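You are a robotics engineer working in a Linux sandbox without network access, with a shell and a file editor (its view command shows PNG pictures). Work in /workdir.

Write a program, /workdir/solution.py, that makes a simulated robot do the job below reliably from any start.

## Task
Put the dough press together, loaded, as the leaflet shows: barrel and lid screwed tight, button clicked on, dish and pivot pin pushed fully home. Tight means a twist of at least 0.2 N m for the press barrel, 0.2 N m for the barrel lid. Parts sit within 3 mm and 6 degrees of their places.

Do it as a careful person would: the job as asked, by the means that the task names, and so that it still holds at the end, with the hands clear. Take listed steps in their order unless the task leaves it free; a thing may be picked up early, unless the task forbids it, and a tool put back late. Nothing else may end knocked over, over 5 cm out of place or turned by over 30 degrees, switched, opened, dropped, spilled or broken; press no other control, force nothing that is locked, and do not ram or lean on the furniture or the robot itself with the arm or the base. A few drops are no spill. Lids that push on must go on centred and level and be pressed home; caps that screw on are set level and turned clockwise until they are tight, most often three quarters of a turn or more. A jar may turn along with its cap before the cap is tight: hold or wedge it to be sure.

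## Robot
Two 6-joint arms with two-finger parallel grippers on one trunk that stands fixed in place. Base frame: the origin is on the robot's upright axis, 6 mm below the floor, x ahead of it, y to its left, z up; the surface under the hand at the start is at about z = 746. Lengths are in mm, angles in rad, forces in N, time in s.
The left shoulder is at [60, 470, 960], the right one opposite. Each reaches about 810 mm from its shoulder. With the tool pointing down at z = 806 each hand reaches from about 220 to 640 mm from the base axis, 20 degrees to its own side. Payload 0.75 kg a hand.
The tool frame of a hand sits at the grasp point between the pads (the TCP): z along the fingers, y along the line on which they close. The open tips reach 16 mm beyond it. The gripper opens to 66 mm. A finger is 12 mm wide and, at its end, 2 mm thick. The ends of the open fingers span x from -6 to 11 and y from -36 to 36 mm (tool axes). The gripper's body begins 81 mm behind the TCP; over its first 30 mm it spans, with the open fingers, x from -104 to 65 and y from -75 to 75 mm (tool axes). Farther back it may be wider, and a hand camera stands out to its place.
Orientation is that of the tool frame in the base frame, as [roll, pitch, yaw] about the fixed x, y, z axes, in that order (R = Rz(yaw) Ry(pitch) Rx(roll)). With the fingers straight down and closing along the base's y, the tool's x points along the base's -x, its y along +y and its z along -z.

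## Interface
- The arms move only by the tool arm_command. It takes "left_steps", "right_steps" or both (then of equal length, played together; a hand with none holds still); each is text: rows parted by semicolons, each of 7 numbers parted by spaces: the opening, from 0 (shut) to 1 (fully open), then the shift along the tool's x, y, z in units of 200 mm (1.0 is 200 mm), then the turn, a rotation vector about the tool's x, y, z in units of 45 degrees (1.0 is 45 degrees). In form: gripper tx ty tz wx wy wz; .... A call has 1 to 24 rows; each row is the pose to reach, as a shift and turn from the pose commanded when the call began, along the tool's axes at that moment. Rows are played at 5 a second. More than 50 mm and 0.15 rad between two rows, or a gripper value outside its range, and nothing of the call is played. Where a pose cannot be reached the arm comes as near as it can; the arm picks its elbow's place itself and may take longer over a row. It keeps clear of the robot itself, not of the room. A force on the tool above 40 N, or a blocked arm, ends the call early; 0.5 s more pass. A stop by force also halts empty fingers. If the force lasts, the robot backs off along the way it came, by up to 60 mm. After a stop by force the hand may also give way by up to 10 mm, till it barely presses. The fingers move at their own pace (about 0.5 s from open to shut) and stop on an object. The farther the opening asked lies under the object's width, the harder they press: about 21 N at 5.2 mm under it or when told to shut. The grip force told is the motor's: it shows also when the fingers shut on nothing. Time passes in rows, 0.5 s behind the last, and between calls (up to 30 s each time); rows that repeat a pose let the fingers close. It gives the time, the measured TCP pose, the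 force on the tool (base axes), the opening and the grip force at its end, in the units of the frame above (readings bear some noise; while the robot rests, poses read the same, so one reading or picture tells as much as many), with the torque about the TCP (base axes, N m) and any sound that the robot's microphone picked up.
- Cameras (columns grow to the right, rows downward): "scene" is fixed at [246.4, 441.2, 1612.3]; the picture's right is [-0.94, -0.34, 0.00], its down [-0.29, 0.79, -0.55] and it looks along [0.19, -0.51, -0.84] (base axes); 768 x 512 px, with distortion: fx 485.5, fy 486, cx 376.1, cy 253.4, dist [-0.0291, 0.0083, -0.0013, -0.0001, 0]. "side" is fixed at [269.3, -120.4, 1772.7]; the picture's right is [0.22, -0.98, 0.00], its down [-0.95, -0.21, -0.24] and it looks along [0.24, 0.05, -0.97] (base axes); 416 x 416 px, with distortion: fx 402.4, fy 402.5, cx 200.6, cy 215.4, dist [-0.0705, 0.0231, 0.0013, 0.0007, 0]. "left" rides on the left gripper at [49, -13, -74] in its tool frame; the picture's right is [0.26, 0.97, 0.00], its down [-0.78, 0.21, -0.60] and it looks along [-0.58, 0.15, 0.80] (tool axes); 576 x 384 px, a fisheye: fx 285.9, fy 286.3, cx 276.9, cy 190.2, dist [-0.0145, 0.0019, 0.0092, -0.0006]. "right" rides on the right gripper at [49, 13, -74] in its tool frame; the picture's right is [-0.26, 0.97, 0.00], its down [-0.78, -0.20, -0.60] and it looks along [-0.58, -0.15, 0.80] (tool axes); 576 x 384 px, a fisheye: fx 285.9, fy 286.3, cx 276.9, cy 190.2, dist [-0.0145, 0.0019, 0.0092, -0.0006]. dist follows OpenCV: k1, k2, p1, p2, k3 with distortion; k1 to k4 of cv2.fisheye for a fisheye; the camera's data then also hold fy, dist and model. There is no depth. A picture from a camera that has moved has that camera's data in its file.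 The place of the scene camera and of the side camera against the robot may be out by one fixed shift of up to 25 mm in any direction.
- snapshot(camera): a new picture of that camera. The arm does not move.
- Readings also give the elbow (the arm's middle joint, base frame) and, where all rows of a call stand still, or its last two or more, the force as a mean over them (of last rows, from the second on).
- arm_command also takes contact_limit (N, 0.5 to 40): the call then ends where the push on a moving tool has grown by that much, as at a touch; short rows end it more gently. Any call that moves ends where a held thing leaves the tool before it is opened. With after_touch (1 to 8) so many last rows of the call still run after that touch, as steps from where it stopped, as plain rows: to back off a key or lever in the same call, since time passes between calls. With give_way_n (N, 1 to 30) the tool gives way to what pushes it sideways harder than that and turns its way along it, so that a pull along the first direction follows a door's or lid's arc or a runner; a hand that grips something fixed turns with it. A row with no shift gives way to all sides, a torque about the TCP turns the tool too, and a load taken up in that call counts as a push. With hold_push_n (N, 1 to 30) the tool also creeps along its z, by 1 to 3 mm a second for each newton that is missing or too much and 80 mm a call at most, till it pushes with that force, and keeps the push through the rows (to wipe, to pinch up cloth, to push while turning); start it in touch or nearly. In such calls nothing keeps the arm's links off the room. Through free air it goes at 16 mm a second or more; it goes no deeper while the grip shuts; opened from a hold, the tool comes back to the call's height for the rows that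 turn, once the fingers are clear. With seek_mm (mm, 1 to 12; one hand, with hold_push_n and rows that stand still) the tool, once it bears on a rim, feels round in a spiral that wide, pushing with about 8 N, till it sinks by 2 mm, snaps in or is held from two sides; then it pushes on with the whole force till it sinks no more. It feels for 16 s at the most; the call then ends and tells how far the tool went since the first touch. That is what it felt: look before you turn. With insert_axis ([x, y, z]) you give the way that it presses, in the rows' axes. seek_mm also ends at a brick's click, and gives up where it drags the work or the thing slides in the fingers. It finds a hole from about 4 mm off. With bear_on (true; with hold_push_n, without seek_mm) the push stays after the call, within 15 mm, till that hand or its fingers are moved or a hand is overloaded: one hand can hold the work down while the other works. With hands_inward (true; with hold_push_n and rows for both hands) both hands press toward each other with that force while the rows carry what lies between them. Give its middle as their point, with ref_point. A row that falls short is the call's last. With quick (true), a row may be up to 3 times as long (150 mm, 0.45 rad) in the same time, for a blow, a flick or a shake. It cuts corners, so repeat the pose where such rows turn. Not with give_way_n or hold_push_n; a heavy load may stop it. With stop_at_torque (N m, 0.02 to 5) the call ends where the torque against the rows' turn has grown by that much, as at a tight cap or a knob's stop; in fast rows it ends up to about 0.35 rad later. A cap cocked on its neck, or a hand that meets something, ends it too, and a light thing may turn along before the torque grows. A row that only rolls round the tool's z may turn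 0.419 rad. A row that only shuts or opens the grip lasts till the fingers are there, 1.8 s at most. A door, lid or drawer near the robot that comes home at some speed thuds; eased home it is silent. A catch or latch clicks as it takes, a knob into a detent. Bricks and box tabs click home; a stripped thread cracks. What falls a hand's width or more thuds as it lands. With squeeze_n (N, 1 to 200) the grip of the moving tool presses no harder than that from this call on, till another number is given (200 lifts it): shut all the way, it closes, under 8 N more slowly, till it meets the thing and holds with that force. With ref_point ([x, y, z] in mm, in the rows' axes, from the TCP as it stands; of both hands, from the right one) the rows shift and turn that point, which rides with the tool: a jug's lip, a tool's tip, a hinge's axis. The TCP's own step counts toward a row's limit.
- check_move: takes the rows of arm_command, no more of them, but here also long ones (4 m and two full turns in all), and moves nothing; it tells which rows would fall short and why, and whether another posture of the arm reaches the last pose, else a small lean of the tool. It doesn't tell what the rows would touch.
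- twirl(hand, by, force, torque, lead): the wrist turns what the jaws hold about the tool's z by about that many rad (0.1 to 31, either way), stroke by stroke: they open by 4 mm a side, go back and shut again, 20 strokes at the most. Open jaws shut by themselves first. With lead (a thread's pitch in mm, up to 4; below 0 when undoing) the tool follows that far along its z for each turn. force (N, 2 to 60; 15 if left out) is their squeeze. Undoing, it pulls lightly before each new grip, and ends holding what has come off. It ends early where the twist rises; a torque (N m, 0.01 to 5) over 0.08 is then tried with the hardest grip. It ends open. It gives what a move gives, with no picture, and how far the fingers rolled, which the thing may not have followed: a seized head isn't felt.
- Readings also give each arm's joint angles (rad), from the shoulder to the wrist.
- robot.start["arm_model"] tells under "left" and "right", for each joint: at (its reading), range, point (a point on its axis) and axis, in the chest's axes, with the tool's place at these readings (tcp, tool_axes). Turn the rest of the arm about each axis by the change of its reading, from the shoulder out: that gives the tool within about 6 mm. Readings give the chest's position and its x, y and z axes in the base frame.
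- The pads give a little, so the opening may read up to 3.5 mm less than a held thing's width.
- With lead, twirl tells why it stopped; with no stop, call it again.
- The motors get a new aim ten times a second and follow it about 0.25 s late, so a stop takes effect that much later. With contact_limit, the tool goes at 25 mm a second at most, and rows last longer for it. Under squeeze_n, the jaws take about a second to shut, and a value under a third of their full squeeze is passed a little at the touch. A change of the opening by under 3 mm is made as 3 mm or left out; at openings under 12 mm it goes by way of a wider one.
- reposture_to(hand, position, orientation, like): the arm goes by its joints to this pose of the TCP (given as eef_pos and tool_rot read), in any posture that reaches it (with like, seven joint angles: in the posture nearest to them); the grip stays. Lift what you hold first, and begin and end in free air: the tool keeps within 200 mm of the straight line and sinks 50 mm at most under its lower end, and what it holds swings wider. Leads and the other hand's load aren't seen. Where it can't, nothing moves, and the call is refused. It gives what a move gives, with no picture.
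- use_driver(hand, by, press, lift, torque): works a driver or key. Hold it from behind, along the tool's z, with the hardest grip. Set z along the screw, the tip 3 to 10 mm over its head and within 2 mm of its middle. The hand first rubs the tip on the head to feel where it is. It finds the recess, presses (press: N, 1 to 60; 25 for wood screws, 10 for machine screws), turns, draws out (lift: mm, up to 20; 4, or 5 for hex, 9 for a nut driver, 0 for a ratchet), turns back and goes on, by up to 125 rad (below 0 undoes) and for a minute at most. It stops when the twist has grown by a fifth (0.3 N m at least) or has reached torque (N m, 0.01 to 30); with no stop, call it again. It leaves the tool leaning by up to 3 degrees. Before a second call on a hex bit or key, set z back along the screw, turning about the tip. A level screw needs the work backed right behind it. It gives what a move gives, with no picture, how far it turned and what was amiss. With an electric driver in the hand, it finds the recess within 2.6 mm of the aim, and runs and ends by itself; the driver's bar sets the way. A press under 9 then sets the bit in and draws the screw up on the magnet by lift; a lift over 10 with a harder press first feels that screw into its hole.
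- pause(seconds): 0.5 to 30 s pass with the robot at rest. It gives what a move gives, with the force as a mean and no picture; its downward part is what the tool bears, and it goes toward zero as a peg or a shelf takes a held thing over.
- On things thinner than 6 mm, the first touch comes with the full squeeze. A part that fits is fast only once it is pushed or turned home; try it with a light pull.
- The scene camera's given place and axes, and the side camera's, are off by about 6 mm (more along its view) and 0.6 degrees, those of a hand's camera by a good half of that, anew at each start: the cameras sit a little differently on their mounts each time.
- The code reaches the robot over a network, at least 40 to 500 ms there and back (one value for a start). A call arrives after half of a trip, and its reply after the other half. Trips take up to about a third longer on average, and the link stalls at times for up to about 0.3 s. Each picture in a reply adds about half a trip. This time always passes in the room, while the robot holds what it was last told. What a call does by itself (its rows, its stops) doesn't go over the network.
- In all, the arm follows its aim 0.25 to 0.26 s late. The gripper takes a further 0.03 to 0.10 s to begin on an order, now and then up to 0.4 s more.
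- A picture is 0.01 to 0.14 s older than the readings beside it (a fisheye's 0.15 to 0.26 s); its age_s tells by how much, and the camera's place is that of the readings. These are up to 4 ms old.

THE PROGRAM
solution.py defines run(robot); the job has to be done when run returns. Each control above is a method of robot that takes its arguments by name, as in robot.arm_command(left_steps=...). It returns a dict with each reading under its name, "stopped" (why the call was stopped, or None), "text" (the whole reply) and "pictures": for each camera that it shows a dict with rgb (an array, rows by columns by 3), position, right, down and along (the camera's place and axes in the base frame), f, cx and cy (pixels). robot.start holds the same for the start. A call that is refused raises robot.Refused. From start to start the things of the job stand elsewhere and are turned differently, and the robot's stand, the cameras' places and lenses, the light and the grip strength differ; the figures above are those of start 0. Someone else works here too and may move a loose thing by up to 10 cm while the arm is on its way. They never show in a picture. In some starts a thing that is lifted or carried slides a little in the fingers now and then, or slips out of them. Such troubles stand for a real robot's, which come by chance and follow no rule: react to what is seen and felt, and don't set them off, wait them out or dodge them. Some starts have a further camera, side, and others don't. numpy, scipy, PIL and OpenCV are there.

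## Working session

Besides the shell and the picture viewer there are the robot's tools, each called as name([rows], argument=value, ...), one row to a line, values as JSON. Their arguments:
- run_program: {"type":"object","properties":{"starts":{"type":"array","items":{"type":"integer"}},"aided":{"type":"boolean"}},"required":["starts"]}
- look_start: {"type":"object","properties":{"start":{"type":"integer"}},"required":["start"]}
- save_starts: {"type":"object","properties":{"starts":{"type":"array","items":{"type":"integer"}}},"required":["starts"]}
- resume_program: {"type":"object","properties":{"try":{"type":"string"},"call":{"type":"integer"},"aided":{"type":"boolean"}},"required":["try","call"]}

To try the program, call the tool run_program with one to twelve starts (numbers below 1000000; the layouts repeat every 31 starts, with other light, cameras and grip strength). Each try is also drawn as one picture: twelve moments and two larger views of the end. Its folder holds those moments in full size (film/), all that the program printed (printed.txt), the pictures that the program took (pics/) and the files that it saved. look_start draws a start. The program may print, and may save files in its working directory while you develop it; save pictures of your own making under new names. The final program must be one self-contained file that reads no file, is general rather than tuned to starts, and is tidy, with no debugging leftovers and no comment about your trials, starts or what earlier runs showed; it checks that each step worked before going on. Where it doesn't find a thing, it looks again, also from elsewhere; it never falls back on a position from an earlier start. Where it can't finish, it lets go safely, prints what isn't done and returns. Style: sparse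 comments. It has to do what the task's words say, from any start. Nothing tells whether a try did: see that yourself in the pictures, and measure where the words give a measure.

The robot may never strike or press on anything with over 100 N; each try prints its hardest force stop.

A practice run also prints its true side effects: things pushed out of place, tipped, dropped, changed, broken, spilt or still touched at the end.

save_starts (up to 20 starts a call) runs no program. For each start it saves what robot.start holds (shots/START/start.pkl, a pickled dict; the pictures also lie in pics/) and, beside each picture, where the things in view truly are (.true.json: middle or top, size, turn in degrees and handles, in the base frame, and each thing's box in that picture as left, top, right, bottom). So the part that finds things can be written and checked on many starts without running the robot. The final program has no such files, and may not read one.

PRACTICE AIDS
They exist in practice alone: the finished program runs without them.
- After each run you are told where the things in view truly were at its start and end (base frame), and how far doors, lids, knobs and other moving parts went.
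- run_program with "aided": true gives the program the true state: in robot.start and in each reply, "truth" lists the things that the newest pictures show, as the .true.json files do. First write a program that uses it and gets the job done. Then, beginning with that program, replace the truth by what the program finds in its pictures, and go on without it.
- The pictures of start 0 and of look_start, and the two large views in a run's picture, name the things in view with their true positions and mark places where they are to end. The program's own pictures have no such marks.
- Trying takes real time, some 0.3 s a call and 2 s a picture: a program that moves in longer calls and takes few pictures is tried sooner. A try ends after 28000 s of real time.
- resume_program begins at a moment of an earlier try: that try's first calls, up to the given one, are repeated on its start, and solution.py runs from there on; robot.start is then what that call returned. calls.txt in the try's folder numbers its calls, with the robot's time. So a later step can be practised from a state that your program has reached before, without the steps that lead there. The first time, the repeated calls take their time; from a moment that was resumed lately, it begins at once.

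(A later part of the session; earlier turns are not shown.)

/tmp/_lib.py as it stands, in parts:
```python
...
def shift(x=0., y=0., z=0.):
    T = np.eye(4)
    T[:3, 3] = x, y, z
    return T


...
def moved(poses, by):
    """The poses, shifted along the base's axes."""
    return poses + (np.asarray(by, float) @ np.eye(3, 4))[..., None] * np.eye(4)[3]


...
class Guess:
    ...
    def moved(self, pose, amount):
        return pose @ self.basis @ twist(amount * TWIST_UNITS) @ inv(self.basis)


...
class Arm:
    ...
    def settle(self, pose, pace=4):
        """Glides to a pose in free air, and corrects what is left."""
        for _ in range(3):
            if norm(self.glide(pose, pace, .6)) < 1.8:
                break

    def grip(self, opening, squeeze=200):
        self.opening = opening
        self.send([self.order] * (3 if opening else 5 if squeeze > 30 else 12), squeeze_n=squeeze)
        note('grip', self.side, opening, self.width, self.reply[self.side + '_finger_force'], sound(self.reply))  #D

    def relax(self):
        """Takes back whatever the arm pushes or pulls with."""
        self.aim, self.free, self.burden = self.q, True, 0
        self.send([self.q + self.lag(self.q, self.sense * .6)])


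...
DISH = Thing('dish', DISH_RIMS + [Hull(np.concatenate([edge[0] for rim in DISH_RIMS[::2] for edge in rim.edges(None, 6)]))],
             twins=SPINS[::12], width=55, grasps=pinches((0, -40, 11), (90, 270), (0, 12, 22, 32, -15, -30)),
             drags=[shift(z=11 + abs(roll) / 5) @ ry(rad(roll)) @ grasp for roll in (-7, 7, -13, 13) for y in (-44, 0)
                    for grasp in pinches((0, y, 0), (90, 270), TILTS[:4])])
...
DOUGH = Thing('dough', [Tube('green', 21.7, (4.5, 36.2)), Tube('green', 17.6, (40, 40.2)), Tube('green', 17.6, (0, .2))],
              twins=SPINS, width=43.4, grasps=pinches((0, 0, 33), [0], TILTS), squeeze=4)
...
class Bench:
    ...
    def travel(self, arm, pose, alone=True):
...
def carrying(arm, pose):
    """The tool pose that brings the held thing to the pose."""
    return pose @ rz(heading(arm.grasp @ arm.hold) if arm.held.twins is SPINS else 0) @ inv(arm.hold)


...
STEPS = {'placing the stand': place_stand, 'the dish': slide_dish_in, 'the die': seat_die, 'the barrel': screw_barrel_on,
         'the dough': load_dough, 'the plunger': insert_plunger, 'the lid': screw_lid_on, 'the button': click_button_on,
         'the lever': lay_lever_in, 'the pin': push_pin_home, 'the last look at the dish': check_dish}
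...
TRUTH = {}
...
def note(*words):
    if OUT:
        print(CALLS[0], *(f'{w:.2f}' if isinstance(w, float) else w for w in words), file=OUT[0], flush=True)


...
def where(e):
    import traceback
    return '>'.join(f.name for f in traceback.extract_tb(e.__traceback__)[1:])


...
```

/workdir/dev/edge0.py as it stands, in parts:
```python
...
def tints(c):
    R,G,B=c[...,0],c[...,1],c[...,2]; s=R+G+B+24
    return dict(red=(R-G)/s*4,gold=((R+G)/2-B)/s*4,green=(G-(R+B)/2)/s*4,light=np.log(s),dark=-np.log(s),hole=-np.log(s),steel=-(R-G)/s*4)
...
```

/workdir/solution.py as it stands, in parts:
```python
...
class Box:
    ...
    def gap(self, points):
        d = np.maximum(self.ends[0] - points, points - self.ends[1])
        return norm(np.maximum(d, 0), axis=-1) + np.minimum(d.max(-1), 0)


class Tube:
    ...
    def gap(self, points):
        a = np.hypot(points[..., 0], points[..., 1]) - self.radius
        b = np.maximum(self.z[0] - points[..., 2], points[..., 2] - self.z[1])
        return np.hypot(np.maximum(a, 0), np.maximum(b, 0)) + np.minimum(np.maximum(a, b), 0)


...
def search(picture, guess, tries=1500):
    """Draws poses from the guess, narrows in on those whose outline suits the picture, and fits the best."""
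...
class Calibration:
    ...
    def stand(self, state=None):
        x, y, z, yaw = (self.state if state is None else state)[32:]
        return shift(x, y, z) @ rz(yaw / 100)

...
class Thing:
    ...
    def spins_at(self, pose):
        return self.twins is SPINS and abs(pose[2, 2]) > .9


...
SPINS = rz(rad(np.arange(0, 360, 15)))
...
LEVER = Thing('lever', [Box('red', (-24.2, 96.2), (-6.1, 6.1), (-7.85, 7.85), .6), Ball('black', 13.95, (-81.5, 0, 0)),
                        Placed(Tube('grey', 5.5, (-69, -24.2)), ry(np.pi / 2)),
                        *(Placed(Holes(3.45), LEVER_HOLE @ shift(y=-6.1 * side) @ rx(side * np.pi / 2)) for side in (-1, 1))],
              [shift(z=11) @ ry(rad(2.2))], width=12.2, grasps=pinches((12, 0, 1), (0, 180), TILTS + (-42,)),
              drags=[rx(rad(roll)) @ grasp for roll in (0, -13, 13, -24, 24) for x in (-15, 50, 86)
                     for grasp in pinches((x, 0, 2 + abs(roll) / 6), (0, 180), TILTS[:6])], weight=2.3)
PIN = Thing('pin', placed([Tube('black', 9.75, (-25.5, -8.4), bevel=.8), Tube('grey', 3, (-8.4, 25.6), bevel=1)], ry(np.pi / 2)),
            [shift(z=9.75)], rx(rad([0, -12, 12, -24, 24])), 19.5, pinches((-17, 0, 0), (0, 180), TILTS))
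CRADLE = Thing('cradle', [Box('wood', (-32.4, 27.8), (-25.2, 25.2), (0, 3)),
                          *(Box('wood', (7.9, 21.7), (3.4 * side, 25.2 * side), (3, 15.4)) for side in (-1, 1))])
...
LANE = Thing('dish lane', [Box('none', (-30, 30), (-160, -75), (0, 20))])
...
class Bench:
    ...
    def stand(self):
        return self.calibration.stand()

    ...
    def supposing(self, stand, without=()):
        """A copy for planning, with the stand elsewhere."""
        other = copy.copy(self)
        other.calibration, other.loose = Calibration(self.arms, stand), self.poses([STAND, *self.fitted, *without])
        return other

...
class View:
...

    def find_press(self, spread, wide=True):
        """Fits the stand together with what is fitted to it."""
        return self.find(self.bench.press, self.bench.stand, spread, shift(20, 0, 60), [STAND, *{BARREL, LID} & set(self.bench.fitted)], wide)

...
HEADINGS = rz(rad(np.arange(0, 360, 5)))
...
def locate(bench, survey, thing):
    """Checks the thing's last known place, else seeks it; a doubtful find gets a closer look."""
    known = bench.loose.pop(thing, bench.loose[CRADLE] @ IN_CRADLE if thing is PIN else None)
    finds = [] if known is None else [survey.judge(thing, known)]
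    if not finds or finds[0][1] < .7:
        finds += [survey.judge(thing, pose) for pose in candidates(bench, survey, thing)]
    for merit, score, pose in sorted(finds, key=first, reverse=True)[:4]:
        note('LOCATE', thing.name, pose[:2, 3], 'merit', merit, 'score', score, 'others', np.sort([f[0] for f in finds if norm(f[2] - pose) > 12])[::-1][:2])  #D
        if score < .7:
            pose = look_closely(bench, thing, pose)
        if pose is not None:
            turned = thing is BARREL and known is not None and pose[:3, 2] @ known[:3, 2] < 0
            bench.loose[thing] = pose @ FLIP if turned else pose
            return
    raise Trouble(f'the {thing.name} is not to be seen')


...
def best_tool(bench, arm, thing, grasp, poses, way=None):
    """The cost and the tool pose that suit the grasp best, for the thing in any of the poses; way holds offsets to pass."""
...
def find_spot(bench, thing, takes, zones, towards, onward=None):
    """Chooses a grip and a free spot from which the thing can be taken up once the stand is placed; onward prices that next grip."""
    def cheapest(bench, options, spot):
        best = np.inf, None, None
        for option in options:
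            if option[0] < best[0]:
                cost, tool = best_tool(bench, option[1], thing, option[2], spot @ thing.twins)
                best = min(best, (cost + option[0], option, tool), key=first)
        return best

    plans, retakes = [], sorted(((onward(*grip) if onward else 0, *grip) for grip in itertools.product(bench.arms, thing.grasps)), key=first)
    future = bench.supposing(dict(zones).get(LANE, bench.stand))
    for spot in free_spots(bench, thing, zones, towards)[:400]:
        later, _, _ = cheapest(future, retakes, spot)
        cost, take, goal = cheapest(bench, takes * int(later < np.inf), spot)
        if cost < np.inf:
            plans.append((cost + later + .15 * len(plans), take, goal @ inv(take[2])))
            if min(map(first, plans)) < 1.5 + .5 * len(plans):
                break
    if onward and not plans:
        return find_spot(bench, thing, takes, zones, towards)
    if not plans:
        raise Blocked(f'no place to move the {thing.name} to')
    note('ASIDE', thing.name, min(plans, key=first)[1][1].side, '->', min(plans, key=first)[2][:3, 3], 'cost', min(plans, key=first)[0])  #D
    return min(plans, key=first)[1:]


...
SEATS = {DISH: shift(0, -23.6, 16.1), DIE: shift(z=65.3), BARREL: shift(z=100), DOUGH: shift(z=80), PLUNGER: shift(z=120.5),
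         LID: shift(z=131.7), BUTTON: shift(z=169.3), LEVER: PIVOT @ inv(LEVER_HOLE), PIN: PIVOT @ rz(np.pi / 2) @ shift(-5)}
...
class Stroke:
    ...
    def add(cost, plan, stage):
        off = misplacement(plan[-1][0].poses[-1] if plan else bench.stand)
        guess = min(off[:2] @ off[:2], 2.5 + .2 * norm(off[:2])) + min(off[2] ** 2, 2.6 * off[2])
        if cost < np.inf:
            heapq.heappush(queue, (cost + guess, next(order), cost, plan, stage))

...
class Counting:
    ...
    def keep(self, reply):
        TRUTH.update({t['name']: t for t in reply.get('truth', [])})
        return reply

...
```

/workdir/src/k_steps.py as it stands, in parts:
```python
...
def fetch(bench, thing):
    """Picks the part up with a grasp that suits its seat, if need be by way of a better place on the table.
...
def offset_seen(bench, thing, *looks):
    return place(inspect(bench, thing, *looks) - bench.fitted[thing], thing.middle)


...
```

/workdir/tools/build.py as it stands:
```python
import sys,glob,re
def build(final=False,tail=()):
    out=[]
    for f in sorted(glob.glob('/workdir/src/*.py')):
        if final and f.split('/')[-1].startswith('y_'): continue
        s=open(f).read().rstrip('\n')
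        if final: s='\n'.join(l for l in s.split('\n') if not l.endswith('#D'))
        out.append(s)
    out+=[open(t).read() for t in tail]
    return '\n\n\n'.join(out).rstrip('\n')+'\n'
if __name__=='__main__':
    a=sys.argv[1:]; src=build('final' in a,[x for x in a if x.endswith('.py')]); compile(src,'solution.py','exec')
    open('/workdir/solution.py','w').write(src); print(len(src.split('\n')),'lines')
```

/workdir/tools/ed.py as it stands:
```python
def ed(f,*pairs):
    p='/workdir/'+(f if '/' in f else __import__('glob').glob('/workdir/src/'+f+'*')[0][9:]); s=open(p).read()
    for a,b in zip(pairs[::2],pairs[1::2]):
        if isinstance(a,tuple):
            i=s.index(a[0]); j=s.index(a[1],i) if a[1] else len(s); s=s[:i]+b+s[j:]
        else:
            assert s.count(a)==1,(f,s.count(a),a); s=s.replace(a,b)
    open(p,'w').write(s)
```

```bash
cd /workdir; cat > dev/seens.py <<'E'
import glob,re,numpy as np,collections
np.set_printoptions(precision=1,suppress=True,linewidth=200)
D=collections.defaultdict(list)
for f in sorted(glob.glob('runs/0[6-9]*/out.txt')):
    t=open(f).read()
    if 'INJECT' in t: continue
    for m in re.finditer(r'SEEN (\w+) \[([^\]]*)\] \[([^\]]*)\] ([\d.]+)\n\d+ TRUE \1 \[([^\]]*)\]',t):
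        v=np.r_[np.array(m[2].split(),float),float(m[4]),np.array(m[5].split(),float)]
        k=m[1]+(' home' if m[1] in('barrel','lid') and v[6]<{'barrel':102.5,'lid':144.5}[m[1]] else '')
        D[k].append(v)
for k,v in D.items():
    v=np.array(v); print(k,len(v))
    for i,n in enumerate(['x','y','z','score','tx','ty','tz']):
        s=np.sort(v[:,i])*(10 if n=='score' else 1); print('   ',n,s[:4],np.percentile(s,[10,50,90]),s[-4:])
E
python3 dev/seens.py
```

```text
dish 155
    x [-2.5 -2.5 -2.3 -2.2] [-1.9 -0.2  1.3] [1.7 1.8 1.9 2.4]
    y [-3.7 -2.1 -1.6 -1.2] [-0.7 -0.3 -0.1] [0.2 0.2 0.2 0.3]
    z [-0.3 -0.1  0.   0.1] [0.5 0.8 1.3] [1.9 1.9 1.9 2.7]
    score [7.7 7.9 8.  8.1] [8.5 9.  9.4] [9.6 9.7 9.7 9.7]
    tx [-2.2 -2.  -2.  -1.9] [-1.4  0.7  1.6] [1.9 2.  2.1 2.4]
    ty [-25.  -23.6 -22.7 -22.5] [-22.1 -21.4 -20.8] [-20.5 -20.5 -20.5 -20.3]
    tz [23. 23. 23. 23.] [23. 24. 24.] [24. 24. 24. 24.]
die 72
    x [-1.1 -1.1 -1.  -1. ] [-0.7 -0.2  0.5] [0.6 0.6 0.6 0.8]
    y [-0.9 -0.8 -0.8 -0.8] [-0.6 -0.3  0.1] [0.3 0.3 0.3 0.3]
    z [-1.  -0.8 -0.6 -0.6] [-0.5 -0.1  0.3] [0.3 0.5 0.5 0.6]
    score [8.5 8.7 8.9 8.9] [9.1 9.4 9.7] [9.7 9.8 9.8 9.8]
    tx [-1.5 -1.3 -1.2 -1.1] [-0.8 -0.1  0.9] [1.  1.1 1.1 1.3]
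    ty [-1.8 -1.2 -1.1 -1. ] [-0.8  0.1  0.8] [1.1 1.2 1.4 1.5]
    tz [72. 72. 72. 72.] [72. 72. 73.] [73. 73. 73. 73.]
barrel 72
    x [-0.8 -0.8 -0.7 -0.7] [-0.5 -0.1  0.2] [0.3 0.3 0.3 0.3]
    y [-1.5 -1.5 -1.5 -1.5] [-1.4 -1.2 -0.9] [-0.8 -0.7 -0.6 -0.4]
    z [5.4 5.5 5.6 5.8] [5.8 6.  6.3] [6.4 6.4 6.4 6.5]
    score [8.4 8.6 8.6 8.7] [8.8 9.3 9.7] [9.7 9.8 9.8 9.9]
    tx [-0.7 -0.6 -0.5 -0.5] [-0.4  0.   0.4] [0.5 0.5 0.5 0.8]
    ty [-1.1 -0.8 -0.7 -0.7] [-0.5 -0.1  0.6] [0.8 0.8 0.8 1. ]
    tz [106. 106. 106. 106.] [106. 106. 107.] [107. 107. 107. 107.]
barrel home 74
    x [-0.7 -0.6 -0.6 -0.6] [-0.5 -0.1  0.2] [0.3 0.3 0.3 0.4]
    y [-1.4 -1.3 -1.3 -1.3] [-1.3 -1.  -0.6] [-0.5 -0.5 -0.5 -0.4]
    z [-0.3 -0.3 -0.3 -0.2] [-0.1  0.1  0.3] [0.4 0.4 0.5 0.6]
    score [8.  8.1 8.2 8.4] [8.5 9.3 9.7] [9.8 9.8 9.8 9.8]
    tx [-0.9 -0.8 -0.7 -0.7] [-0.6  0.   0.7] [0.8 0.9 1.  1.1]
    ty [-0.7 -0.7 -0.6 -0.6] [-0.5  0.   0.6] [0.8 0.8 0.8 1. ]
    tz [100. 100. 100. 100.] [100. 100. 101.] [101. 101. 101. 101.]
plunger 72
    x [-1.  -0.8 -0.8 -0.8] [-0.7 -0.2  0.4] [0.7 0.8 0.8 1.4]
    y [-0.2 -0.2 -0.2 -0.1] [-0.1  0.   0.2] [0.2 0.2 0.3 0.4]
    z [-1.2 -0.3  0.2  0.3] [1.  2.7 5.3] [6.7 7.2 7.4 7.4]
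    score [6.5 6.7 6.8 7.1] [7.3 8.1 8.7] [8.9 8.9 9.  9.1]
    tx [-1.7 -1.  -0.9 -0.9] [-0.7  0.   0.6] [0.7 0.8 0.9 1.1]
    ty [-3.1 -1.8 -1.7 -1.4] [-0.8 -0.1  0.6] [0.7 0.8 1.  1. ]
    tz [147. 148. 148. 149.] [149.  151.  153.9] [154. 155. 155. 156.]
lid 72
    x [-0.9 -0.8 -0.8 -0.7] [-0.6 -0.   0.3] [0.4 0.5 0.5 0.6]
    y [-0.6 -0.6 -0.6 -0.5] [-0.4 -0.2  0.1] [0.1 0.2 0.2 0.3]
    z [3.5 3.6 3.9 3.9] [4.3 4.9 5.1] [5.2 5.2 5.3 5.3]
    score [6.7 6.8 6.9 6.9] [7.1 8.3 9. ] [9.3 9.3 9.3 9.4]
    tx [-1.1 -1.  -0.9 -0.9] [-0.6  0.   0.7] [0.8 0.8 0.9 0.9]
    ty [-1.  -0.9 -0.8 -0.7] [-0.6  0.   0.6] [0.8 0.8 0.8 1. ]
    tz [147. 147. 147. 147.] [147. 147. 147.] [148. 148. 148. 148.]
lid home 74
    x [-0.8 -0.7 -0.7 -0.6] [-0.5  0.   0.4] [0.5 0.5 0.5 0.6]
    y [-0.9 -0.6 -0.5 -0.5] [-0.5 -0.2 -0. ] [0.1 0.1 0.2 0.2]
    z [-0.8 -0.7 -0.6 -0.5] [-0.3 -0.1  0.1] [0.2 0.3 1.3 1.6]
    score [6.5 6.6 6.6 6.7] [7.2 8.1 8.8] [8.9 8.9 9.  9.1]
    tx [-0.9 -0.8 -0.6 -0.6] [-0.5  0.   0.4] [0.6 0.6 0.8 0.8]
    ty [-1.  -0.9 -0.7 -0.7] [-0.6  0.   0.7] [0.8 0.8 0.8 1. ]
    tz [142. 142. 142. 142.] [142.  142.  142.7] [143. 143. 144. 144.]
button 72
    x [-2.2 -2.1 -1.7 -1.6] [-1.3 -0.3  1.2] [1.5 1.5 1.7 1.8]
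    y [-1.2 -0.9 -0.9 -0.9] [-0.7 -0.2  0.5] [1.  1.  1.1 1.1]
    z [-0.9 -0.9 -0.8 -0.4] [-0.1  0.9  2.9] [3.2 3.3 3.3 3.5]
    score [8.1 8.1 8.5 8.6] [8.9 9.5 9.8] [9.8 9.8 9.9 9.9]
    tx [-2.4 -1.6 -1.6 -1.5] [-1.1  0.2  1.1] [1.6 1.7 1.8 2.1]
    ty [-1.4 -1.3 -1.2 -1.1] [-0.8  0.1  1.5] [2.  2.  2.1 2.9]
    tz [177. 177. 178. 178.] [178. 179. 181.] [181. 181. 181. 182.]
lever 78
    x [-2.2 -1.9 -1.8 -1.6] [-1.3 -0.3  1. ] [1.7 4.6 4.7 5.1]
    y [-0.6 -0.5 -0.5 -0.5] [-0.4 -0.2  0. ] [0.1 0.3 0.3 0.7]
    z [-3.  -2.6 -2.5 -2.5] [-2.2 -1.2  0.5] [1.4 1.5 1.5 1.6]
    score [1.8 2.4 2.5 2.6] [8.2 8.8 9.2] [9.5 9.5 9.5 9.6]
    tx [-73.1 -17.7 -16.4 -16.2] [-16.  -15.1 -14.5] [-1.   1.1  2.5  2.6]
    ty [-3.9 -2.5 -2.4 -2.3] [-1.7 -0.4  1.6] [2.2 3.  4.  4.7]
    tz [ 87. 191. 191. 192.] [192. 193. 194.] [196. 197. 197. 197.]
pin 81
    x [-1.3 -0.8 -0.7 -0.7] [-0.4 -0.1  0.3] [0.4 0.4 0.5 0.5]
    y [-13.9 -10.6  -4.9  -2. ] [-1.1 -0.3  0.1] [0.4 0.5 0.5 0.6]
    z [-0.4 -0.4 -0.4 -0.3] [-0.2 -0.1  0. ] [0.  0.1 0.1 0.1]
    score [6.9 6.9 7.1 7.2] [7.7 9.2 9.7] [9.8 9.8 9.8 9.9]
    tx [69.8 70.5 70.5 70.6] [71.3 71.9 72.6] [72.7 72.8 72.9 73.1]
    ty [-19.5 -15.5 -10.2  -7.5] [-7.  -5.5 -4.6] [-4.4 -4.4 -4.2 -4.2]
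    tz [193. 193. 193. 193.] [193. 193. 194.] [194. 194. 194. 195.]
dough 48
    x [-3.5 -3.4 -3.  -3. ] [-2.8 -0.7  1.2] [1.7 1.7 1.8 2.1]
    y [-3.3 -3.3 -2.5 -2.2] [-2.2 -0.7  1.2] [1.8 1.8 2.3 2.8]
    z [0.3 0.9 1.2 1.3] [1.3 2.4 3. ] [3.1 3.1 3.1 3.2]
    score [5.7 6.1 6.6 6.9] [6.9 8.1 9.2] [ 9.3  9.5  9.7 10. ]
    tx [-2.7 -2.7 -2.5 -2.5] [-2.2  0.1  1.8] [2.4 2.4 2.5 2.6]
    ty [-3.1 -2.7 -2.5 -2.3] [-2.2 -0.3  2.4] [2.5 2.7 2.7 2.9]
    tz [99. 99. 99. 99.] [ 99. 100. 100.] [100. 100. 100. 100.]
```

```bash
cd /workdir; cat > /tmp/e.py <<'E'
import sys; sys.path.insert(0,'tools')
from ed import ed
ed('k_', """    return abs(offset_seen(bench, DISH, (2, 6, 1, .5, .5, 2), (15, 28, 5, 40))[1:]).max() < within
""", """    _, along, up = offset_seen(bench, DISH, (2, 6, 1, .5, .5, 2), (15, 28, 5, 40))
    return abs(along) < within and up < 3
""")
E
python3 /tmp/e.py; grep -n -A3 "def dish_is_home" src/k_steps.py
cat > dev/t_drop.py <<'E'
def load_dough(bench):
    def true():
        bench.robot.snapshot(camera=arm.side); t = TRUTH['dough roll']
        return np.r_[t['centre'], t['yaw'], t['tilt']]
    for n in range(48):
        kind = n % 4
        arm, seat = fetch(bench, DOUGH)
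        tool = carrying(arm, bench.stand @ seat)
        if n == 0: bench.travel(arm, shift(z=60) @ tool)
        arm.settle(shift(z=(38, 38, 28, 15)[kind]) @ tool)
        arm.relax(); a = true()
        if kind == 1:
            arm.grip(42.5); arm.grip(42.5); arm.grip(42.5); m = true(); note('MID', m - a, arm.width)
            arm.grip(46)
        arm.grip(61); b = true()
        note('DROP', kind, b - a, a[4], a[2] - b[2])
        bench.loose[DOUGH] = moved(tool @ arm.hold, (b - a)[:3] * [1, 1, 0]); bench.loose[DOUGH] = shift(*bench.loose[DOUGH][:3, 3])
        arm.held = None
    raise KeyboardInterrupt
for k in list(STEPS)[5:]: del STEPS[k]
def _once(bench, f=load_dough):
    try: f(bench)
    except KeyboardInterrupt: pass
    except Exception as e: note('ERR', repr(e), where(e))
STEPS['the dough'] = _once; del STEPS['the barrel']
E
python3 tools/build.py dev/t_run.py dev/t_drop.py
```

```text
251:def dish_is_home(bench, within):
252-    _, along, up = offset_seen(bench, DISH, (2, 6, 1, .5, .5, 2), (15, 28, 5, 40))
253-    return abs(along) < within and up < 3
254-
2443 lines
```

resume_program(try="070_start134", call=227, aided=true)

```text
start 134: the program ran to its end; ended at 510 s after 50 calls; force stops 0; side effects: none; picture: runs/075_start134/film.png
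truly, at the start (base frame, mm): dough press stand middle [464.0, 6.0, 851.0], turned -93.0 degrees; catch dish middle [316.0, 68.0, 757.0], turned -69.0 degrees; noodle die middle [386.0, 222.0, 756.0], turned -91.0 degrees; dough roll middle [584.0, 285.0, 773.0], turned -94.0 degrees; plunger middle [325.0, -126.0, 777.0], turned 132.0 degrees; press lever middle [581.0, -217.0, 760.0], turned -72.0 degrees; pivot pin middle [359.0, -238.0, 762.0], turned -62.0 degrees; press barrel middle [507.0, 166.0, 777.0], turned -61.0 degrees; barrel lid middle [473.0, -182.0, 758.0], turned -94.0 degrees; thrust button middle [587.0, 164.0, 757.0], turned -128.0 degrees; pin cradle middle [357.0, -241.0, 756.0], turned -61.0 degrees; dough saucer middle [584.0, 285.0, 755.0], turned -94.0 degrees; leaflet middle [762.0, 77.0, 881.0], turned -94.0 degrees
truly, at the end (base frame, mm): dough press stand middle [393.0, 5.0, 851.0], turned -73.0 degrees; catch dish middle [371.0, 22.0, 772.0], turned -73.0 degrees; noodle die middle [391.0, 28.0, 821.0], turned 117.0 degrees; dough roll middle [624.0, 101.0, 768.0], turned -97.0 degrees; plunger middle [296.0, -146.0, 777.0], turned 146.0 degrees; press lever middle [581.0, -217.0, 760.0], turned -72.0 degrees; pivot pin middle [359.0, -238.0, 762.0], turned -62.0 degrees; press barrel middle [507.0, 166.0, 777.0], turned -61.0 degrees; barrel lid middle [473.0, -182.0, 758.0], turned -94.0 degrees; thrust button middle [587.0, 164.0, 757.0], turned -128.0 degrees; folded teal t-shirt middle [499.0, 523.0, 778.0]; pink tray middle [339.0, -560.0, 763.0], turned -93.0 degrees; folded grey t-shirt middle [493.0, 517.0, 758.0]; blue tiffin tin middle [542.0, -476.0, 769.0], turned -3.0 degrees; pin cradle middle [357.0, -241.0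, 756.0], turned -61.0 degrees; tiffin lid middle [533.0, -636.0, 762.0], turned -93.0 degrees
```

```bash
cd /workdir; grep -E "DROP|MID|ERR|grip" runs/075_start134/out.txt | cut -c1-200
```

```text
236 grip left 0 38.90 3.40 
244 grip left 61 60.80 0.10 
245 DROP 0 [ -3.  11. -31.   0.  -1.] 1.00 31.00
251 grip left 0 39.20 3.00 
266 grip left 42.50 42.10 0.10 
267 grip left 42.50 42.10 0.00 
268 grip left 42.50 42.10 0.20 
269 MID [ 231.   76. -117.   36.  180.] 42.10
270 grip left 46 46.30 0.10 
271 grip left 61 61.20 0.10 
272 DROP 1 [ 231.   76. -117.   36.  180.] 0.00 117.00
274 ERR Trouble('the dough is not where it was') load_dough>fetch>pick>take_hold
```

```bash
cd /workdir; python3 tools/build.py final; cat > dev/lint.py <<'E'
import ast,re,collections,tokenize,io
s=open('/workdir/solution.py').read(); t=ast.parse(s)
loads=collections.Counter(n.id for n in ast.walk(t) if isinstance(n,ast.Name) and isinstance(n.ctx,ast.Load))
attrs=collections.Counter(n.attr for n in ast.walk(t) if isinstance(n,ast.Attribute) and isinstance(n.ctx,ast.Load))
import builtins
stores={n.id for n in ast.walk(t) if isinstance(n,ast.Name) and not isinstance(n.ctx,ast.Load)}|{n.name for n in ast.walk(t) if isinstance(n,(ast.FunctionDef,ast.ClassDef,ast.ExceptHandler))}|{n.arg for n in ast.walk(t) if isinstance(n,ast.arg)}
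for n in t.body:
    if isinstance(n,(ast.Import,ast.ImportFrom)):
        for a in n.names:
            k=a.asname or a.name; stores.add(k)
            if not loads[k]: print('import',k)
    elif isinstance(n,(ast.FunctionDef,ast.ClassDef)):
        if not loads[n.name]: print('def',n.name)
        if isinstance(n,ast.ClassDef):
            for m in n.body:
                if isinstance(m,ast.FunctionDef) and not attrs[m.name] and not m.name.startswith('__'): print('method',m.name)
    elif isinstance(n,ast.Assign):
        for x in ast.walk(n.targets[0]):
            if isinstance(x,ast.Name) and not loads[x.id]: print('const',x.id)
print('undefined',[k for k in loads if k not in stores and not hasattr(builtins,k)])
for f in ast.walk(t):
    if isinstance(f,ast.FunctionDef):
        L={n.id for n in ast.walk(f) if isinstance(n,ast.Name) and isinstance(n.ctx,ast.Load)}
        S={n.id for n in ast.walk(f) if isinstance(n,ast.Name) and isinstance(n.ctx,ast.Store)}|{a.arg for a in f.args.args}
        u=S-L-{'_','self'}
        if u: print('unused in',f.name,u)
print('attrs never read',{n.attr for n in ast.walk(t) if isinstance(n,ast.Attribute) and isinstance(n.ctx,ast.Store)}-set(attrs))
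print('long lines',sum(len(l)>140 for l in s.split('\n')),max(map(len,s.split('\n'))))
print([l for l in s.split('\n') if re.search(r'open\(|pickle|truth|TRUTH|note\(|print\(|#D|sleep',l)])
for k in tokenize.generate_tokens(io.StringIO(s).readline):
    if k.type==tokenize.COMMENT and '-----' not in k.string: print(k.start[0],k.string)
E
python3 dev/lint.py; sed -n 1,45p solution.py
```

```text
2247 lines
def run
undefined []
unused in locate {'merit'}
unused in hit {'eye', 'shrink'}
unused in edges {'eye', 'step'}
unused in edges {'eye'}
unused in edges {'eye'}
attrs never read {'owner', 'keep'}
long lines 7 144
['        print(f\'Gave up because {trouble}. Not done: {", ".join(left)}.\')']
119 # edges(eye, step) gives points on visible edges, with tangents and outward directions.
120 # hit(eye, rays, shrink) gives the ray parameter of the first hit; gap(points) a distance.
337 # Cross-sections of a finger in the tool frame: z, x from, x to, y from, y to (y beyond its pad).
606 # Rough masses along the arm: the link that carries each, its place there, its weight in N.
889 # The stand's origin lies on the table under the ring, with the column towards +x.
1169 # What each thing shows from above as it lies on the table, in the order in which they are sought.
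1327 # N m that a shoulder can still raise
1579 # Offsets from the seat, in the stand's frame: where the part is brought to, where it meets the press, where it is let go.
1970 # It is too heavy to lift: shut fingers tow it by its ring, or turn it by a push near a corner.
1976 # Points on the base's sides, and the inward direction there.
2116 # bearing down would brake the stand
"""Assemble the dough press: dish, die, barrel, dough, plunger, lid, button, lever, pin.

Lengths are in mm. Poses are 4 x 4 matrices in the base frame. The stand serves as the
calibration target for the arms, and every part is measured in the hand before it is fitted.
"""
import contextlib
import copy
import functools
import heapq
import itertools

import cv2
import numpy as np
from numpy.linalg import inv, norm
from scipy.signal import fftconvolve
from scipy.spatial import ConvexHull
from scipy.spatial.transform import Rotation

rad, deg = np.radians, np.degrees
UP = np.array([0., 0., 1.])
TWIST_UNITS = np.array([1, 1, 1, .01, .01, .01])


class Trouble(Exception):
    """A step did not work out."""


class Blocked(Trouble):
    """There is no free way."""


class Stopped(Trouble):
    """The robot ended a move early."""


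def first(option):
    return option[0]


def shift(x=0., y=0., z=0.):
    T = np.eye(4)
    T[:3, 3] = x, y, z
    return T
```

```bash
cd /workdir; cat src/l_stand.py
```

```text
# ---------------------------------------------------------------- bringing the stand within reach of both hands
# It is too heavy to lift: shut fingers tow it by its ring, or turn it by a push near a corner.

WORK_PLACE, LEEWAY = np.array([390., 35., -66.]), np.array([35., 70., 36.])
BALANCE, FOOT_SPREAD = np.array([33., -3, 0]), 80.
FOOTPRINT = Box('none', (-60, 105), (-75, 65), (-999, 999))
CORNERS = np.array(list(itertools.product((-60, 105), (-75, 65), [0], [1])))
# Points on the base's sides, and the inward direction there.
PUSH_POINTS = [((x, y, 8), (0, -np.sign(y), 0)) for x in (-44, 89) for y in (-75, 65)]
PUSH_POINTS += [((x, y, 8), (-np.sign(x), 0, 0)) for x in (-60, 105) for y in (-59, 49)]


class Stroke:
    """The stand's poses during one push, with the fingertips' place at each."""

    def __init__(self, poses, tips):
        self.poses, self.tips = np.concatenate([poses[:1], poses]), tips
        self.checks, self.arm, self.attitude = np.linspace(0, len(poses), 5).astype(int), None, None

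    def zones(self):
        return [(STAND, pose) for pose in self.poses[::-2]] + [(FINGERS, tool) for tool in moved(self.attitude, self.tips[::3])]

    def gaps(self, points):
        """How far each point lies from the stand before the stroke, and at the least from stand and fingers during it."""
        gaps = FOOTPRINT.gap((points - self.poses[self.checks, None, :3, 3]) @ self.poses[self.checks, :3, :3])
        return gaps[0], np.minimum(gaps, norm(points[:, :2] - self.tips[self.checks, None, :2], axis=-1) - 16).min(0)

    def choose_hand(self, bench):
        """Chooses the arm and the tool's attitude that suit the stroke best, and gives their cost."""
        options, ends, ways = [], self.tips[[0, -1]], unit(self.tips[[1, -1]] - self.tips[[0, -2]])
        for arm in bench.arms:
            attitudes = rz(arm.bearing(ends[0])) @ PUSHING
            costs = strain(arm, moved(attitudes, np.r_[self.tips[::-4], ends[:1], ends + UP * HOVER][:, None])).max(0)
            costs += 12 * np.maximum(.2 - attitudes[:, :3, 2] @ ways.T, 0).max(1) ** 2 + 20 * np.maximum(.9 + attitudes[:, 2, 2], 0)
            options += [(cost, arm, attitude) for cost, attitude in zip(costs, attitudes) if cost < 9]
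        for cost, self.arm, self.attitude in sorted(options, key=first):
            if self.misses(bench, bench.loose):
                return cost
        return np.inf

    def misses(self, bench, obstacles):
        return all(bench.clearance(self.arm, self.arm.solve(moved(self.attitude, self.tips[i])), 0,
                                   {**obstacles, STAND: self.poses[i], COLUMN: self.poses[i]}, [STAND]) > 11 for i in self.checks)


PUSHING = np.array([aimed((0, 0, 0), *rad(angles)) @ shift(-3.6, 0, -16)
                    for angles in itertools.product(range(-88, 89, 22), (2, 14, 24, 34, 45), (0, -45, 45))])


def tow(stand, goal):
    step, lever = np.r_[goal - stand[:2, 3], 0], -stand[:3, :3] @ BALANCE
    shares, askew = np.linspace(0, 1, 2 + int(norm(step) / 8)), np.angle(complex(*step[:2]) / complex(*lever[:2]))
    fading = np.exp(-shares * norm(step) * norm(lever) / (FOOT_SPREAD ** 2 + lever @ lever))
    poses = moved(stand @ rz(askew - 2 * np.arctan(np.tan(askew / 2) * fading)), np.outer(shares, step))
    return Stroke(poses, np.r_[poses[:, :3, 3], poses[-1:, :3, 3] + 9 * unit(step)] + 49 * UP)


def shove(stand, point, inward, angle):
    leverage = np.cross(point - BALANCE, inward)[2]
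    centre = shift(*BALANCE + np.cross(UP, inward) * FOOT_SPREAD ** 2 / leverage)
    poses = stand @ centre @ rz(np.sign(leverage) * np.linspace(0, angle, 2 + int(angle / .05))) @ inv(centre)
    return Stroke(poses, np.r_[[place(stand, point - 18 * inward)], poses[:, :3] @ np.r_[point - 4 * inward, 1]])


def strokes_from(stand):
    goals = [WORK_PLACE[:2] + offset for offset in itertools.product((-20, 0, 20, 50), (-50, -20, 10, 40, 70))]
    goals += list(stand[:2, 3] + circle(8, 45)[:, :2])
    return ([tow(stand, goal) for goal in goals if norm(goal - stand[:2, 3]) > 15]
            + [shove(stand, *np.array(push, float), rad(angle)) for push in PUSH_POINTS for angle in (18, 35, 55)])


def misplacement(stand):
    x, y, yaw = np.r_[stand[:2, 3], deg(heading(stand))] - WORK_PLACE
    return abs(np.array([x, y, wrap(yaw, 360)])) / LEEWAY


def can_pass_on(bench, thing):
    """Whether there is a spot on the table where both arms can take the thing."""
    return any(len({grip[1] for grip in grips(bench, thing, spot)}) == 2 for spot in free_spots(bench, thing, [], MIDWAY)[:40])


def work_cost(bench, poses):
    """How awkward the assembly would be with the stand as it is supposed to be."""
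    bench.fitted, cost = {}, screwing(bench, 165)[0]
    for thing, seat in SEATS.items():
        if thing in (DISH, DOUGH, LEVER, PIN) and cost < np.inf:
            seated, least = seating(bench, thing)
            nearer = min(bench.arms, key=lambda arm: norm(arm.shoulder - poses[thing][:3, 3]))
            workable = any(seated(nearer, grasp)[0] < 3 for grasp in thing.grasps) or can_pass_on(bench, thing)
            detour = least + (2.5 if workable else 20)
            cost += min((price / 4 + min(seated(arm, grasp)[0], detour) for price, arm, grasp, _ in grips(bench, thing, poses[thing])),
                        default=np.inf if thing in HOLDERS else detour)
        bench.fitted[thing] = seat
    return cost


def plan_strokes(bench, fixed):
    """A best-first search for strokes that end with the stand well placed; each comes with the things in its way."""
    points = [place(pose, thing.points) for thing, pose in bench.loose.items()]
    things, firsts, points = list(bench.loose), np.cumsum([0] + [len(each) for each in points[:-1]]), np.concatenate(points)
    movable, queue, order, visited = [thing for thing in things if thing not in fixed], [], itertools.count(), set()

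    def add(cost, plan, stage):
        off = misplacement(plan[-1][0].poses[-1] if plan else bench.stand)
        guess = min(off[:2] @ off[:2], 2.5 + .2 * norm(off[:2])) + min(off[2] ** 2, 2.6 * off[2])
        if cost < np.inf:
            heapq.heappush(queue, (cost + guess, next(order), cost, plan, stage))

    add(0, [], 'reached')
    while queue and len(visited) < 250:
        _, _, cost, plan, stage = heapq.heappop(queue)
        stand = plan[-1][0].poses[-1] if plan else bench.stand
        supposed, cell = bench.supposing(stand, movable), tuple(np.r_[stand[:2, 3] / 18, heading(stand) / .2].round())
        if stage == 'done':
            note('PLAN', cost, len(visited), *[('tow' if s.tips[0][2] > bench.table + 30 else 'shove', *np.r_[s.poses[-1][:2, 3], deg(heading(s.poses[-1]))].round().astype(int).tolist(), *[t.name for t in near]) for s, near in plan])  #D
            return plan
        if stage == 'final':
            lane = min(footprint_gap(LANE, stand, place(bench.loose[thing], thing.points)).min() for thing in fixed)
            add(cost + (max(work_cost(supposed, bench.loose) - 3.5, 0) / 2 if lane > 8 else np.inf), plan, 'done')
        elif stage == 'proposed' and cell not in visited:
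            add(cost + plan[-1][0].choose_hand(supposed) / 2, plan, 'reached')
        elif cell not in visited:
            visited.add(cell)
            if misplacement(stand).max() < 1.4:
                add(cost, plan, 'final')
            cleared = [thing for _, near in plan for thing in near]
            for stroke in strokes_from(stand):
                before, during = (np.minimum.reduceat(gaps, firsts) for gaps in stroke.gaps(points))
                near = {thing: gap for thing, was, gap in zip(things, before, during) if gap < min(20, was - 2)}
                price = sum(.4 * (thing not in cleared) if thing in movable else (20 - gap) / 4 + 20 * (gap < 5) for thing, gap in near.items())
                overhang = bench.ground.gap(CORNERS @ stroke.poses[:, :3].transpose(0, 2, 1)).max(1)
                price += max(overhang.max() - max(overhang[0], 8), 0) / 4
                add(cost + 1.8 + price, plan + [(stroke, [thing for thing in near if thing in movable])], 'proposed')
    raise Blocked('no way to move the stand')


def make_stroke(bench, stroke):
    arm, attitude = stroke.arm, stroke.attitude
    note('hand', arm.side, attitude[:3, 2])  #D
    arm.opening = OPEN / 2
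    bench.travel(arm, moved(attitude, stroke.tips[0] + UP * HOVER))
    tools, lead = moved(attitude, place(sight(bench, arm) @ inv(stroke.poses[0]), stroke.tips)), np.zeros(3)
    arm.opening = 0
    arm.glide(shift(z=25) @ tools[0], 5, .6)
    arm.glide(tools[0], 6)
    arm.glide(tools[1], 6)
    tell(STAND)  #D
    try:
        for last, tool in zip(tools[1:], tools[2:]):
            miss = arm.glide(moved(tool, lead), 6, push=6 * unit((tool - last)[:3, 3])) + lead
            high = min(miss[2], 5 - arm.force[2])  # bearing down would brake the stand
            lead = np.clip(lead - .3 * np.r_[miss[:2], high], -15, [15, 15, 4])
            note('pushed', miss, lead); tell(STAND)  #D
            if norm(miss) > 28:
                break
    finally:
        done = norm(tools[:, :3, 3] - arm.tool()[:3, 3], axis=1).argmin()
        bench.calibration.disturb(15, .3, stroke.poses[done] @ inv(stroke.poses[0]))
        arm.relax()
        back = moved(arm.tool(), 4 * unit(stroke.tips[-2] - stroke.tips[-1]))
        arm.haven = shift(z=HOVER) @ back
        arm.glide(back)
        arm.glide(arm.haven, 12, .3)
    note('EXPECTED', stroke.poses[-1][:2, 3], deg(heading(stroke.poses[-1]))); tell(STAND)  #D
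    if not measure_stand(bench, [arm, arm.partner], 1):
        raise Trouble('the stand is not where it was put')


def place_stand(bench):
    stuck, cramped = [], False
    for _ in range(20):
        fixed = [thing for thing in bench.loose if thing not in MOVABLE] + stuck
        plan = plan_strokes(bench, fixed)
        goal = plan[-1][0].poses[-1] if plan else bench.stand
        zones = [zone for stroke, _ in plan for zone in stroke.zones()] + [(LANE, goal)]
        if not plan:
            break
        stroke, near = plan[0]
        try:
            for thing, pose in bench.poses([STAND, *fixed]).items():
                if thing in near or not stroke.misses(bench, {thing: pose}):
                    set_aside(bench, thing, stroke.zones() if cramped else zones, pose[:2, 3])
        except Blocked:
            if thing not in bench.loose:
                raise
            stuck, cramped = stuck + [thing] * cramped, True
            continue
        make_stroke(bench, stroke)
        stuck, cramped = [], False
    else:
        raise Trouble('the stand does not come to its place')
    for thing, pose in bench.poses([STAND, DISH, *fixed]).items():
        if footprint_gap(LANE, goal, place(pose, thing.points)).min() < 12:
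            set_aside(bench, thing, zones, pose[:2, 3])
    for arm in bench.arms:
        measure_stand(bench, [arm], 3, 6)
```

```bash
cd /workdir; grep -n -E "owner|keep\b" src/d_track.py src/b_solids.py; sed -n '/^class Outline/,/^class Guess/p' src/d_track.py; awk 'length>140 {print FILENAME": "FNR": "$0}' solution.py
```

```text
src/d_track.py:98:        points, along, away, owner = (np.concatenate(column) for column in zip(*found))
src/d_track.py:107:        alike = beyond == tints[owner]
src/d_track.py:114:        keep = ~seam & (hits(shape, eye, rays, .35).min(0) > 1 - 1.2 / reach)
src/d_track.py:115:        keep &= norm(tangent, axis=1) > .12 * picture.focal / reach
src/d_track.py:116:        whole = keep.sum()
src/d_track.py:117:        keep &= picture.inside(pixels) & ~hidden(place(pose, points), blockers, tints=np.where(beyond == 'none', tints[owner], ''))
src/d_track.py:118:        self.share, self.keep = keep.sum() / max(whole, 1), keep
src/d_track.py:119:        self.points, self.pixels, self.normal = points[keep], pixels[keep], normal[keep]
src/d_track.py:120:        self.kind, self.owner = np.where(alike, 'crease', tints[owner])[keep], owner[keep]
class Outline:
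    """The visible edge points of a shape at a pose in the camera's frame."""

    def __init__(self, picture, shape, pose, blockers=(), step=None):
        eye = inv(pose)[:3, 3]
        step = step or np.clip(norm(eye) / 60, 1.5, 3.1)
        found = [(*edge, np.full(len(edge[0]), i)) for i, solid in enumerate(shape) for edge in solid.edges(eye, step)]
        points, along, away, owner = (np.concatenate(column) for column in zip(*found))
        rays = points - eye
        reach = norm(rays, axis=1)
        outward = unit(np.cross(rays, along))
        outward *= np.where((outward * away).sum(1) < 0, -1, 1)[:, None]
        tints = np.array([solid.tint for solid in shape] + ['none'])
        aside = outward * reach[:, None] * .004
        outer, inner = hits(shape, eye, rays + aside), hits(shape, eye, rays - aside)
        beyond = tints[np.where(np.isfinite(outer.min(0)), outer.argmin(0), -1)]
        alike = beyond == tints[owner]
        seam = alike & (outer.argmin(0) != inner.argmin(0))
        seam &= np.maximum(abs(outer.min(0) - 1), abs(inner.min(0) - 1)) * reach < 4
        pixels = picture.project(place(pose, points))
        tangent = picture.project(place(pose, points + along)) - pixels
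        normal = unit(tangent[:, ::-1] * [1, -1])
        normal *= np.sign(((picture.project(place(pose, points + outward)) - pixels) * normal).sum(1))[:, None]
        keep = ~seam & (hits(shape, eye, rays, .35).min(0) > 1 - 1.2 / reach)
        keep &= norm(tangent, axis=1) > .12 * picture.focal / reach
        whole = keep.sum()
        keep &= picture.inside(pixels) & ~hidden(place(pose, points), blockers, tints=np.where(beyond == 'none', tints[owner], ''))
        self.share, self.keep = keep.sum() / max(whole, 1), keep
        self.points, self.pixels, self.normal = points[keep], pixels[keep], normal[keep]
        self.kind, self.owner = np.where(alike, 'crease', tints[owner])[keep], owner[keep]

    def evidence(self, picture, reach):
        """Offsets along each normal, with the contrast and the edge's plausibility there."""
        offsets = np.arange(-reach - 2, reach + 2.1, .5)
        line = self.pixels[:, None] + self.normal[:, None] * offsets[None, :, None]
        tangent = (self.normal[:, ::-1] * [1, -1])[:, None] * np.where(self.kind == 'hole', .4, 1)[:, None, None]
        profile = sum(picture.colours(line + tangent * k) for k in (-1, 0, 1)) / 3
        contrast = norm(profile[:, 5:-3] - profile[:, 3:-5], axis=2)
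        weight = contrast / (contrast + 8)
        for kind in set(self.kind):
            rows = self.kind == kind
            if kind in ('crease', 'grey'):
                weight[rows] *= .5
            else:
                tint = tint_of(kind, profile[rows])
                weight[rows] *= np.clip((tint[:, :-8] - tint[:, 8:]) / .4, 0, 1)
        return offsets[4:-4], contrast, weight

    def candidates(self, picture, reach):
        offsets, contrast, weight = self.evidence(picture, reach)
        a, b, c = contrast[:, :-2], contrast[:, 1:-1], contrast[:, 2:]
        where = offsets[1:-1] + .25 * (a - c) / np.minimum(a - 2 * b + c, -1e-6)
        weight = np.where((b > a) & (b >= c) & (b > 2.5), weight[:, 1:-1], 0)
        best = np.argsort(-weight, axis=1)[:, :3]
        return np.take_along_axis(where, best, 1), np.take_along_axis(weight, best, 1)


FINE = ((6, 2.5), (4, 1.2), (3, .8))


class Guess:
solution.py: 1000:         gaps = [palm[:, 2].min() - self.table - 12, PLATFORM.gap(as_read).min() - 1, norm((as_read - arm.shoulder)[:, :2], axis=1).min() - 55]
solution.py: 1089:         return self.find(self.bench.press, self.bench.stand, spread, shift(20, 0, 60), [STAND, *{BARREL, LID} & set(self.bench.fitted)], wide)
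solution.py: 1268:     spins = SPINS[:1] if thing.spins_at(thing.rests[0]) else {LEVER: HEADINGS, PIN: SPINS[::2], CRADLE: SPINS[:6]}.get(thing, HEADINGS[:36:2])
solution.py: 1524:     plans, retakes = [], sorted(((onward(*grip) if onward else 0, *grip) for grip in itertools.product(bench.arms, thing.grasps)), key=first)
solution.py: 1596:     known = {(arm, id(grasp)): best_tool(bench, arm, thing, grasp, seats, way) for arm, grasp in itertools.product(bench.arms, thing.grasps)}
solution.py: 1690:     cost, arm, touch = min(((best_tool(bench, arm, thing, touch, [bench.stand @ SEATS[thing]], offsets @ bench.stand[:3, :3].T)[0], arm, touch)
solution.py: 2097:                 price = sum(.4 * (thing not in cleared) if thing in movable else (20 - gap) / 4 + 20 * (gap < 5) for thing, gap in near.items())
```

```bash
cd /workdir; cat > /tmp/e.py <<'E'
import sys; sys.path.insert(0,'tools')
from ed import ed
ed('d_', "self.share, self.keep = keep.sum() / max(whole, 1), keep", "self.share = keep.sum() / max(whole, 1)",
 "self.kind, self.owner = np.where(alike, 'crease', tints[owner])[keep], owner[keep]", "self.kind = np.where(alike, 'crease', tints[owner])[keep]")
ed('ia_', "    for merit, score, pose in sorted(finds", "    for _, score, pose in sorted(finds", "'merit', merit, 'score'", "'merit', _, 'score'",
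 "    spins = SPINS[:1] if thing.spins_at(thing.rests[0]) else {LEVER: HEADINGS, PIN: SPINS[::2], CRADLE: SPINS[:6]}.get(thing, HEADINGS[:36:2])\n",
 "    usual = SPINS[:1] if thing.spins_at(thing.rests[0]) else HEADINGS[:36:2]\n    spins = {LEVER: HEADINGS, PIN: SPINS[::2], CRADLE: SPINS[:6]}.get(thing, usual)\n")
ed('h_', "PLATFORM.gap(as_read).min() - 1, norm((as_read", "PLATFORM.gap(as_read).min() - 1,\n                norm((as_read")
ed('i_', "    def find_press(self, spread, wide=True):", "    def find_press(self, spread):", "& set(self.bench.fitted)], wide)", "& set(self.bench.fitted)])")
ed('j_', "    plans, retakes = [], sorted(((onward", "    retakes = sorted(((onward", "    future = bench.supposing(dict(zones).get(LANE, bench.stand))", "    plans, future = [], bench.supposing(dict(zones).get(LANE, bench.stand))")
ed('k_', "seats, way) for arm, grasp in itertools.product(bench.arms, thing.grasps)}", "seats, way) for arm in bench.arms for grasp in thing.grasps}",
 "    cost, arm, touch = min(((best_tool(bench, arm, thing, touch, [bench.stand @ SEATS[thing]], offsets @ bench.stand[:3, :3].T)[0], arm, touch)",
 "    seats, passed = [bench.stand @ SEATS[thing]], offsets @ bench.stand[:3, :3].T\n    cost, arm, touch = min(((best_tool(bench, arm, thing, touch, seats, passed)[0], arm, touch)")
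ed('l_', "20 * (gap < 5) for thing, gap in near.items())", "20 * (gap < 5)\n                            for thing, gap in near.items())")
E
grep -n "find_press(" src/*.py | cut -c1-170; python3 /tmp/e.py && python3 dev/plan_all.py 9 && python3 tools/build.py final && python3 dev/lint.py | head -10; cp solution.py /tmp/final_a.py
```

```text
src/i_sight.py:35:    def find_press(self, spread, wide=True):
src/i_sight.py:97:        fit = view.find_press(np.array([1, 1, 1, .25, .25, .4]) * (spread if sum(taken) < 2 else 6))
src/k_steps.py:71:        fit = view.find_press(spread)
src/k_steps.py:98:    fit = max((view.find_press((spread, spread, 2, .4, .4, spread / 2)) for spread in (2, 10)), key=lambda fit: fit.merit)
9 ok 5+15s sim 730 [368 -24 -98] S S . dis(l-0 0.1) die(l-22 0.3) <bar bar(l45 0.8) ~bar bar(l-135 0.8) dou(l-12 0.2) plu(l-12 0.2) lid(r-12 0.2) but(l-22 0.2) lev(r15 0.5) pin(r-12 0.3)
2251 lines
def run
undefined []
unused in hit {'eye', 'shrink'}
unused in edges {'step', 'eye'}
unused in edges {'eye'}
unused in edges {'eye'}
attrs never read set()
long lines 0 140
['        print(f\'Gave up because {trouble}. Not done: {", ".join(left)}.\')']
119 # edges(eye, step) gives points on visible edges, with tangents and outward directions.
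```

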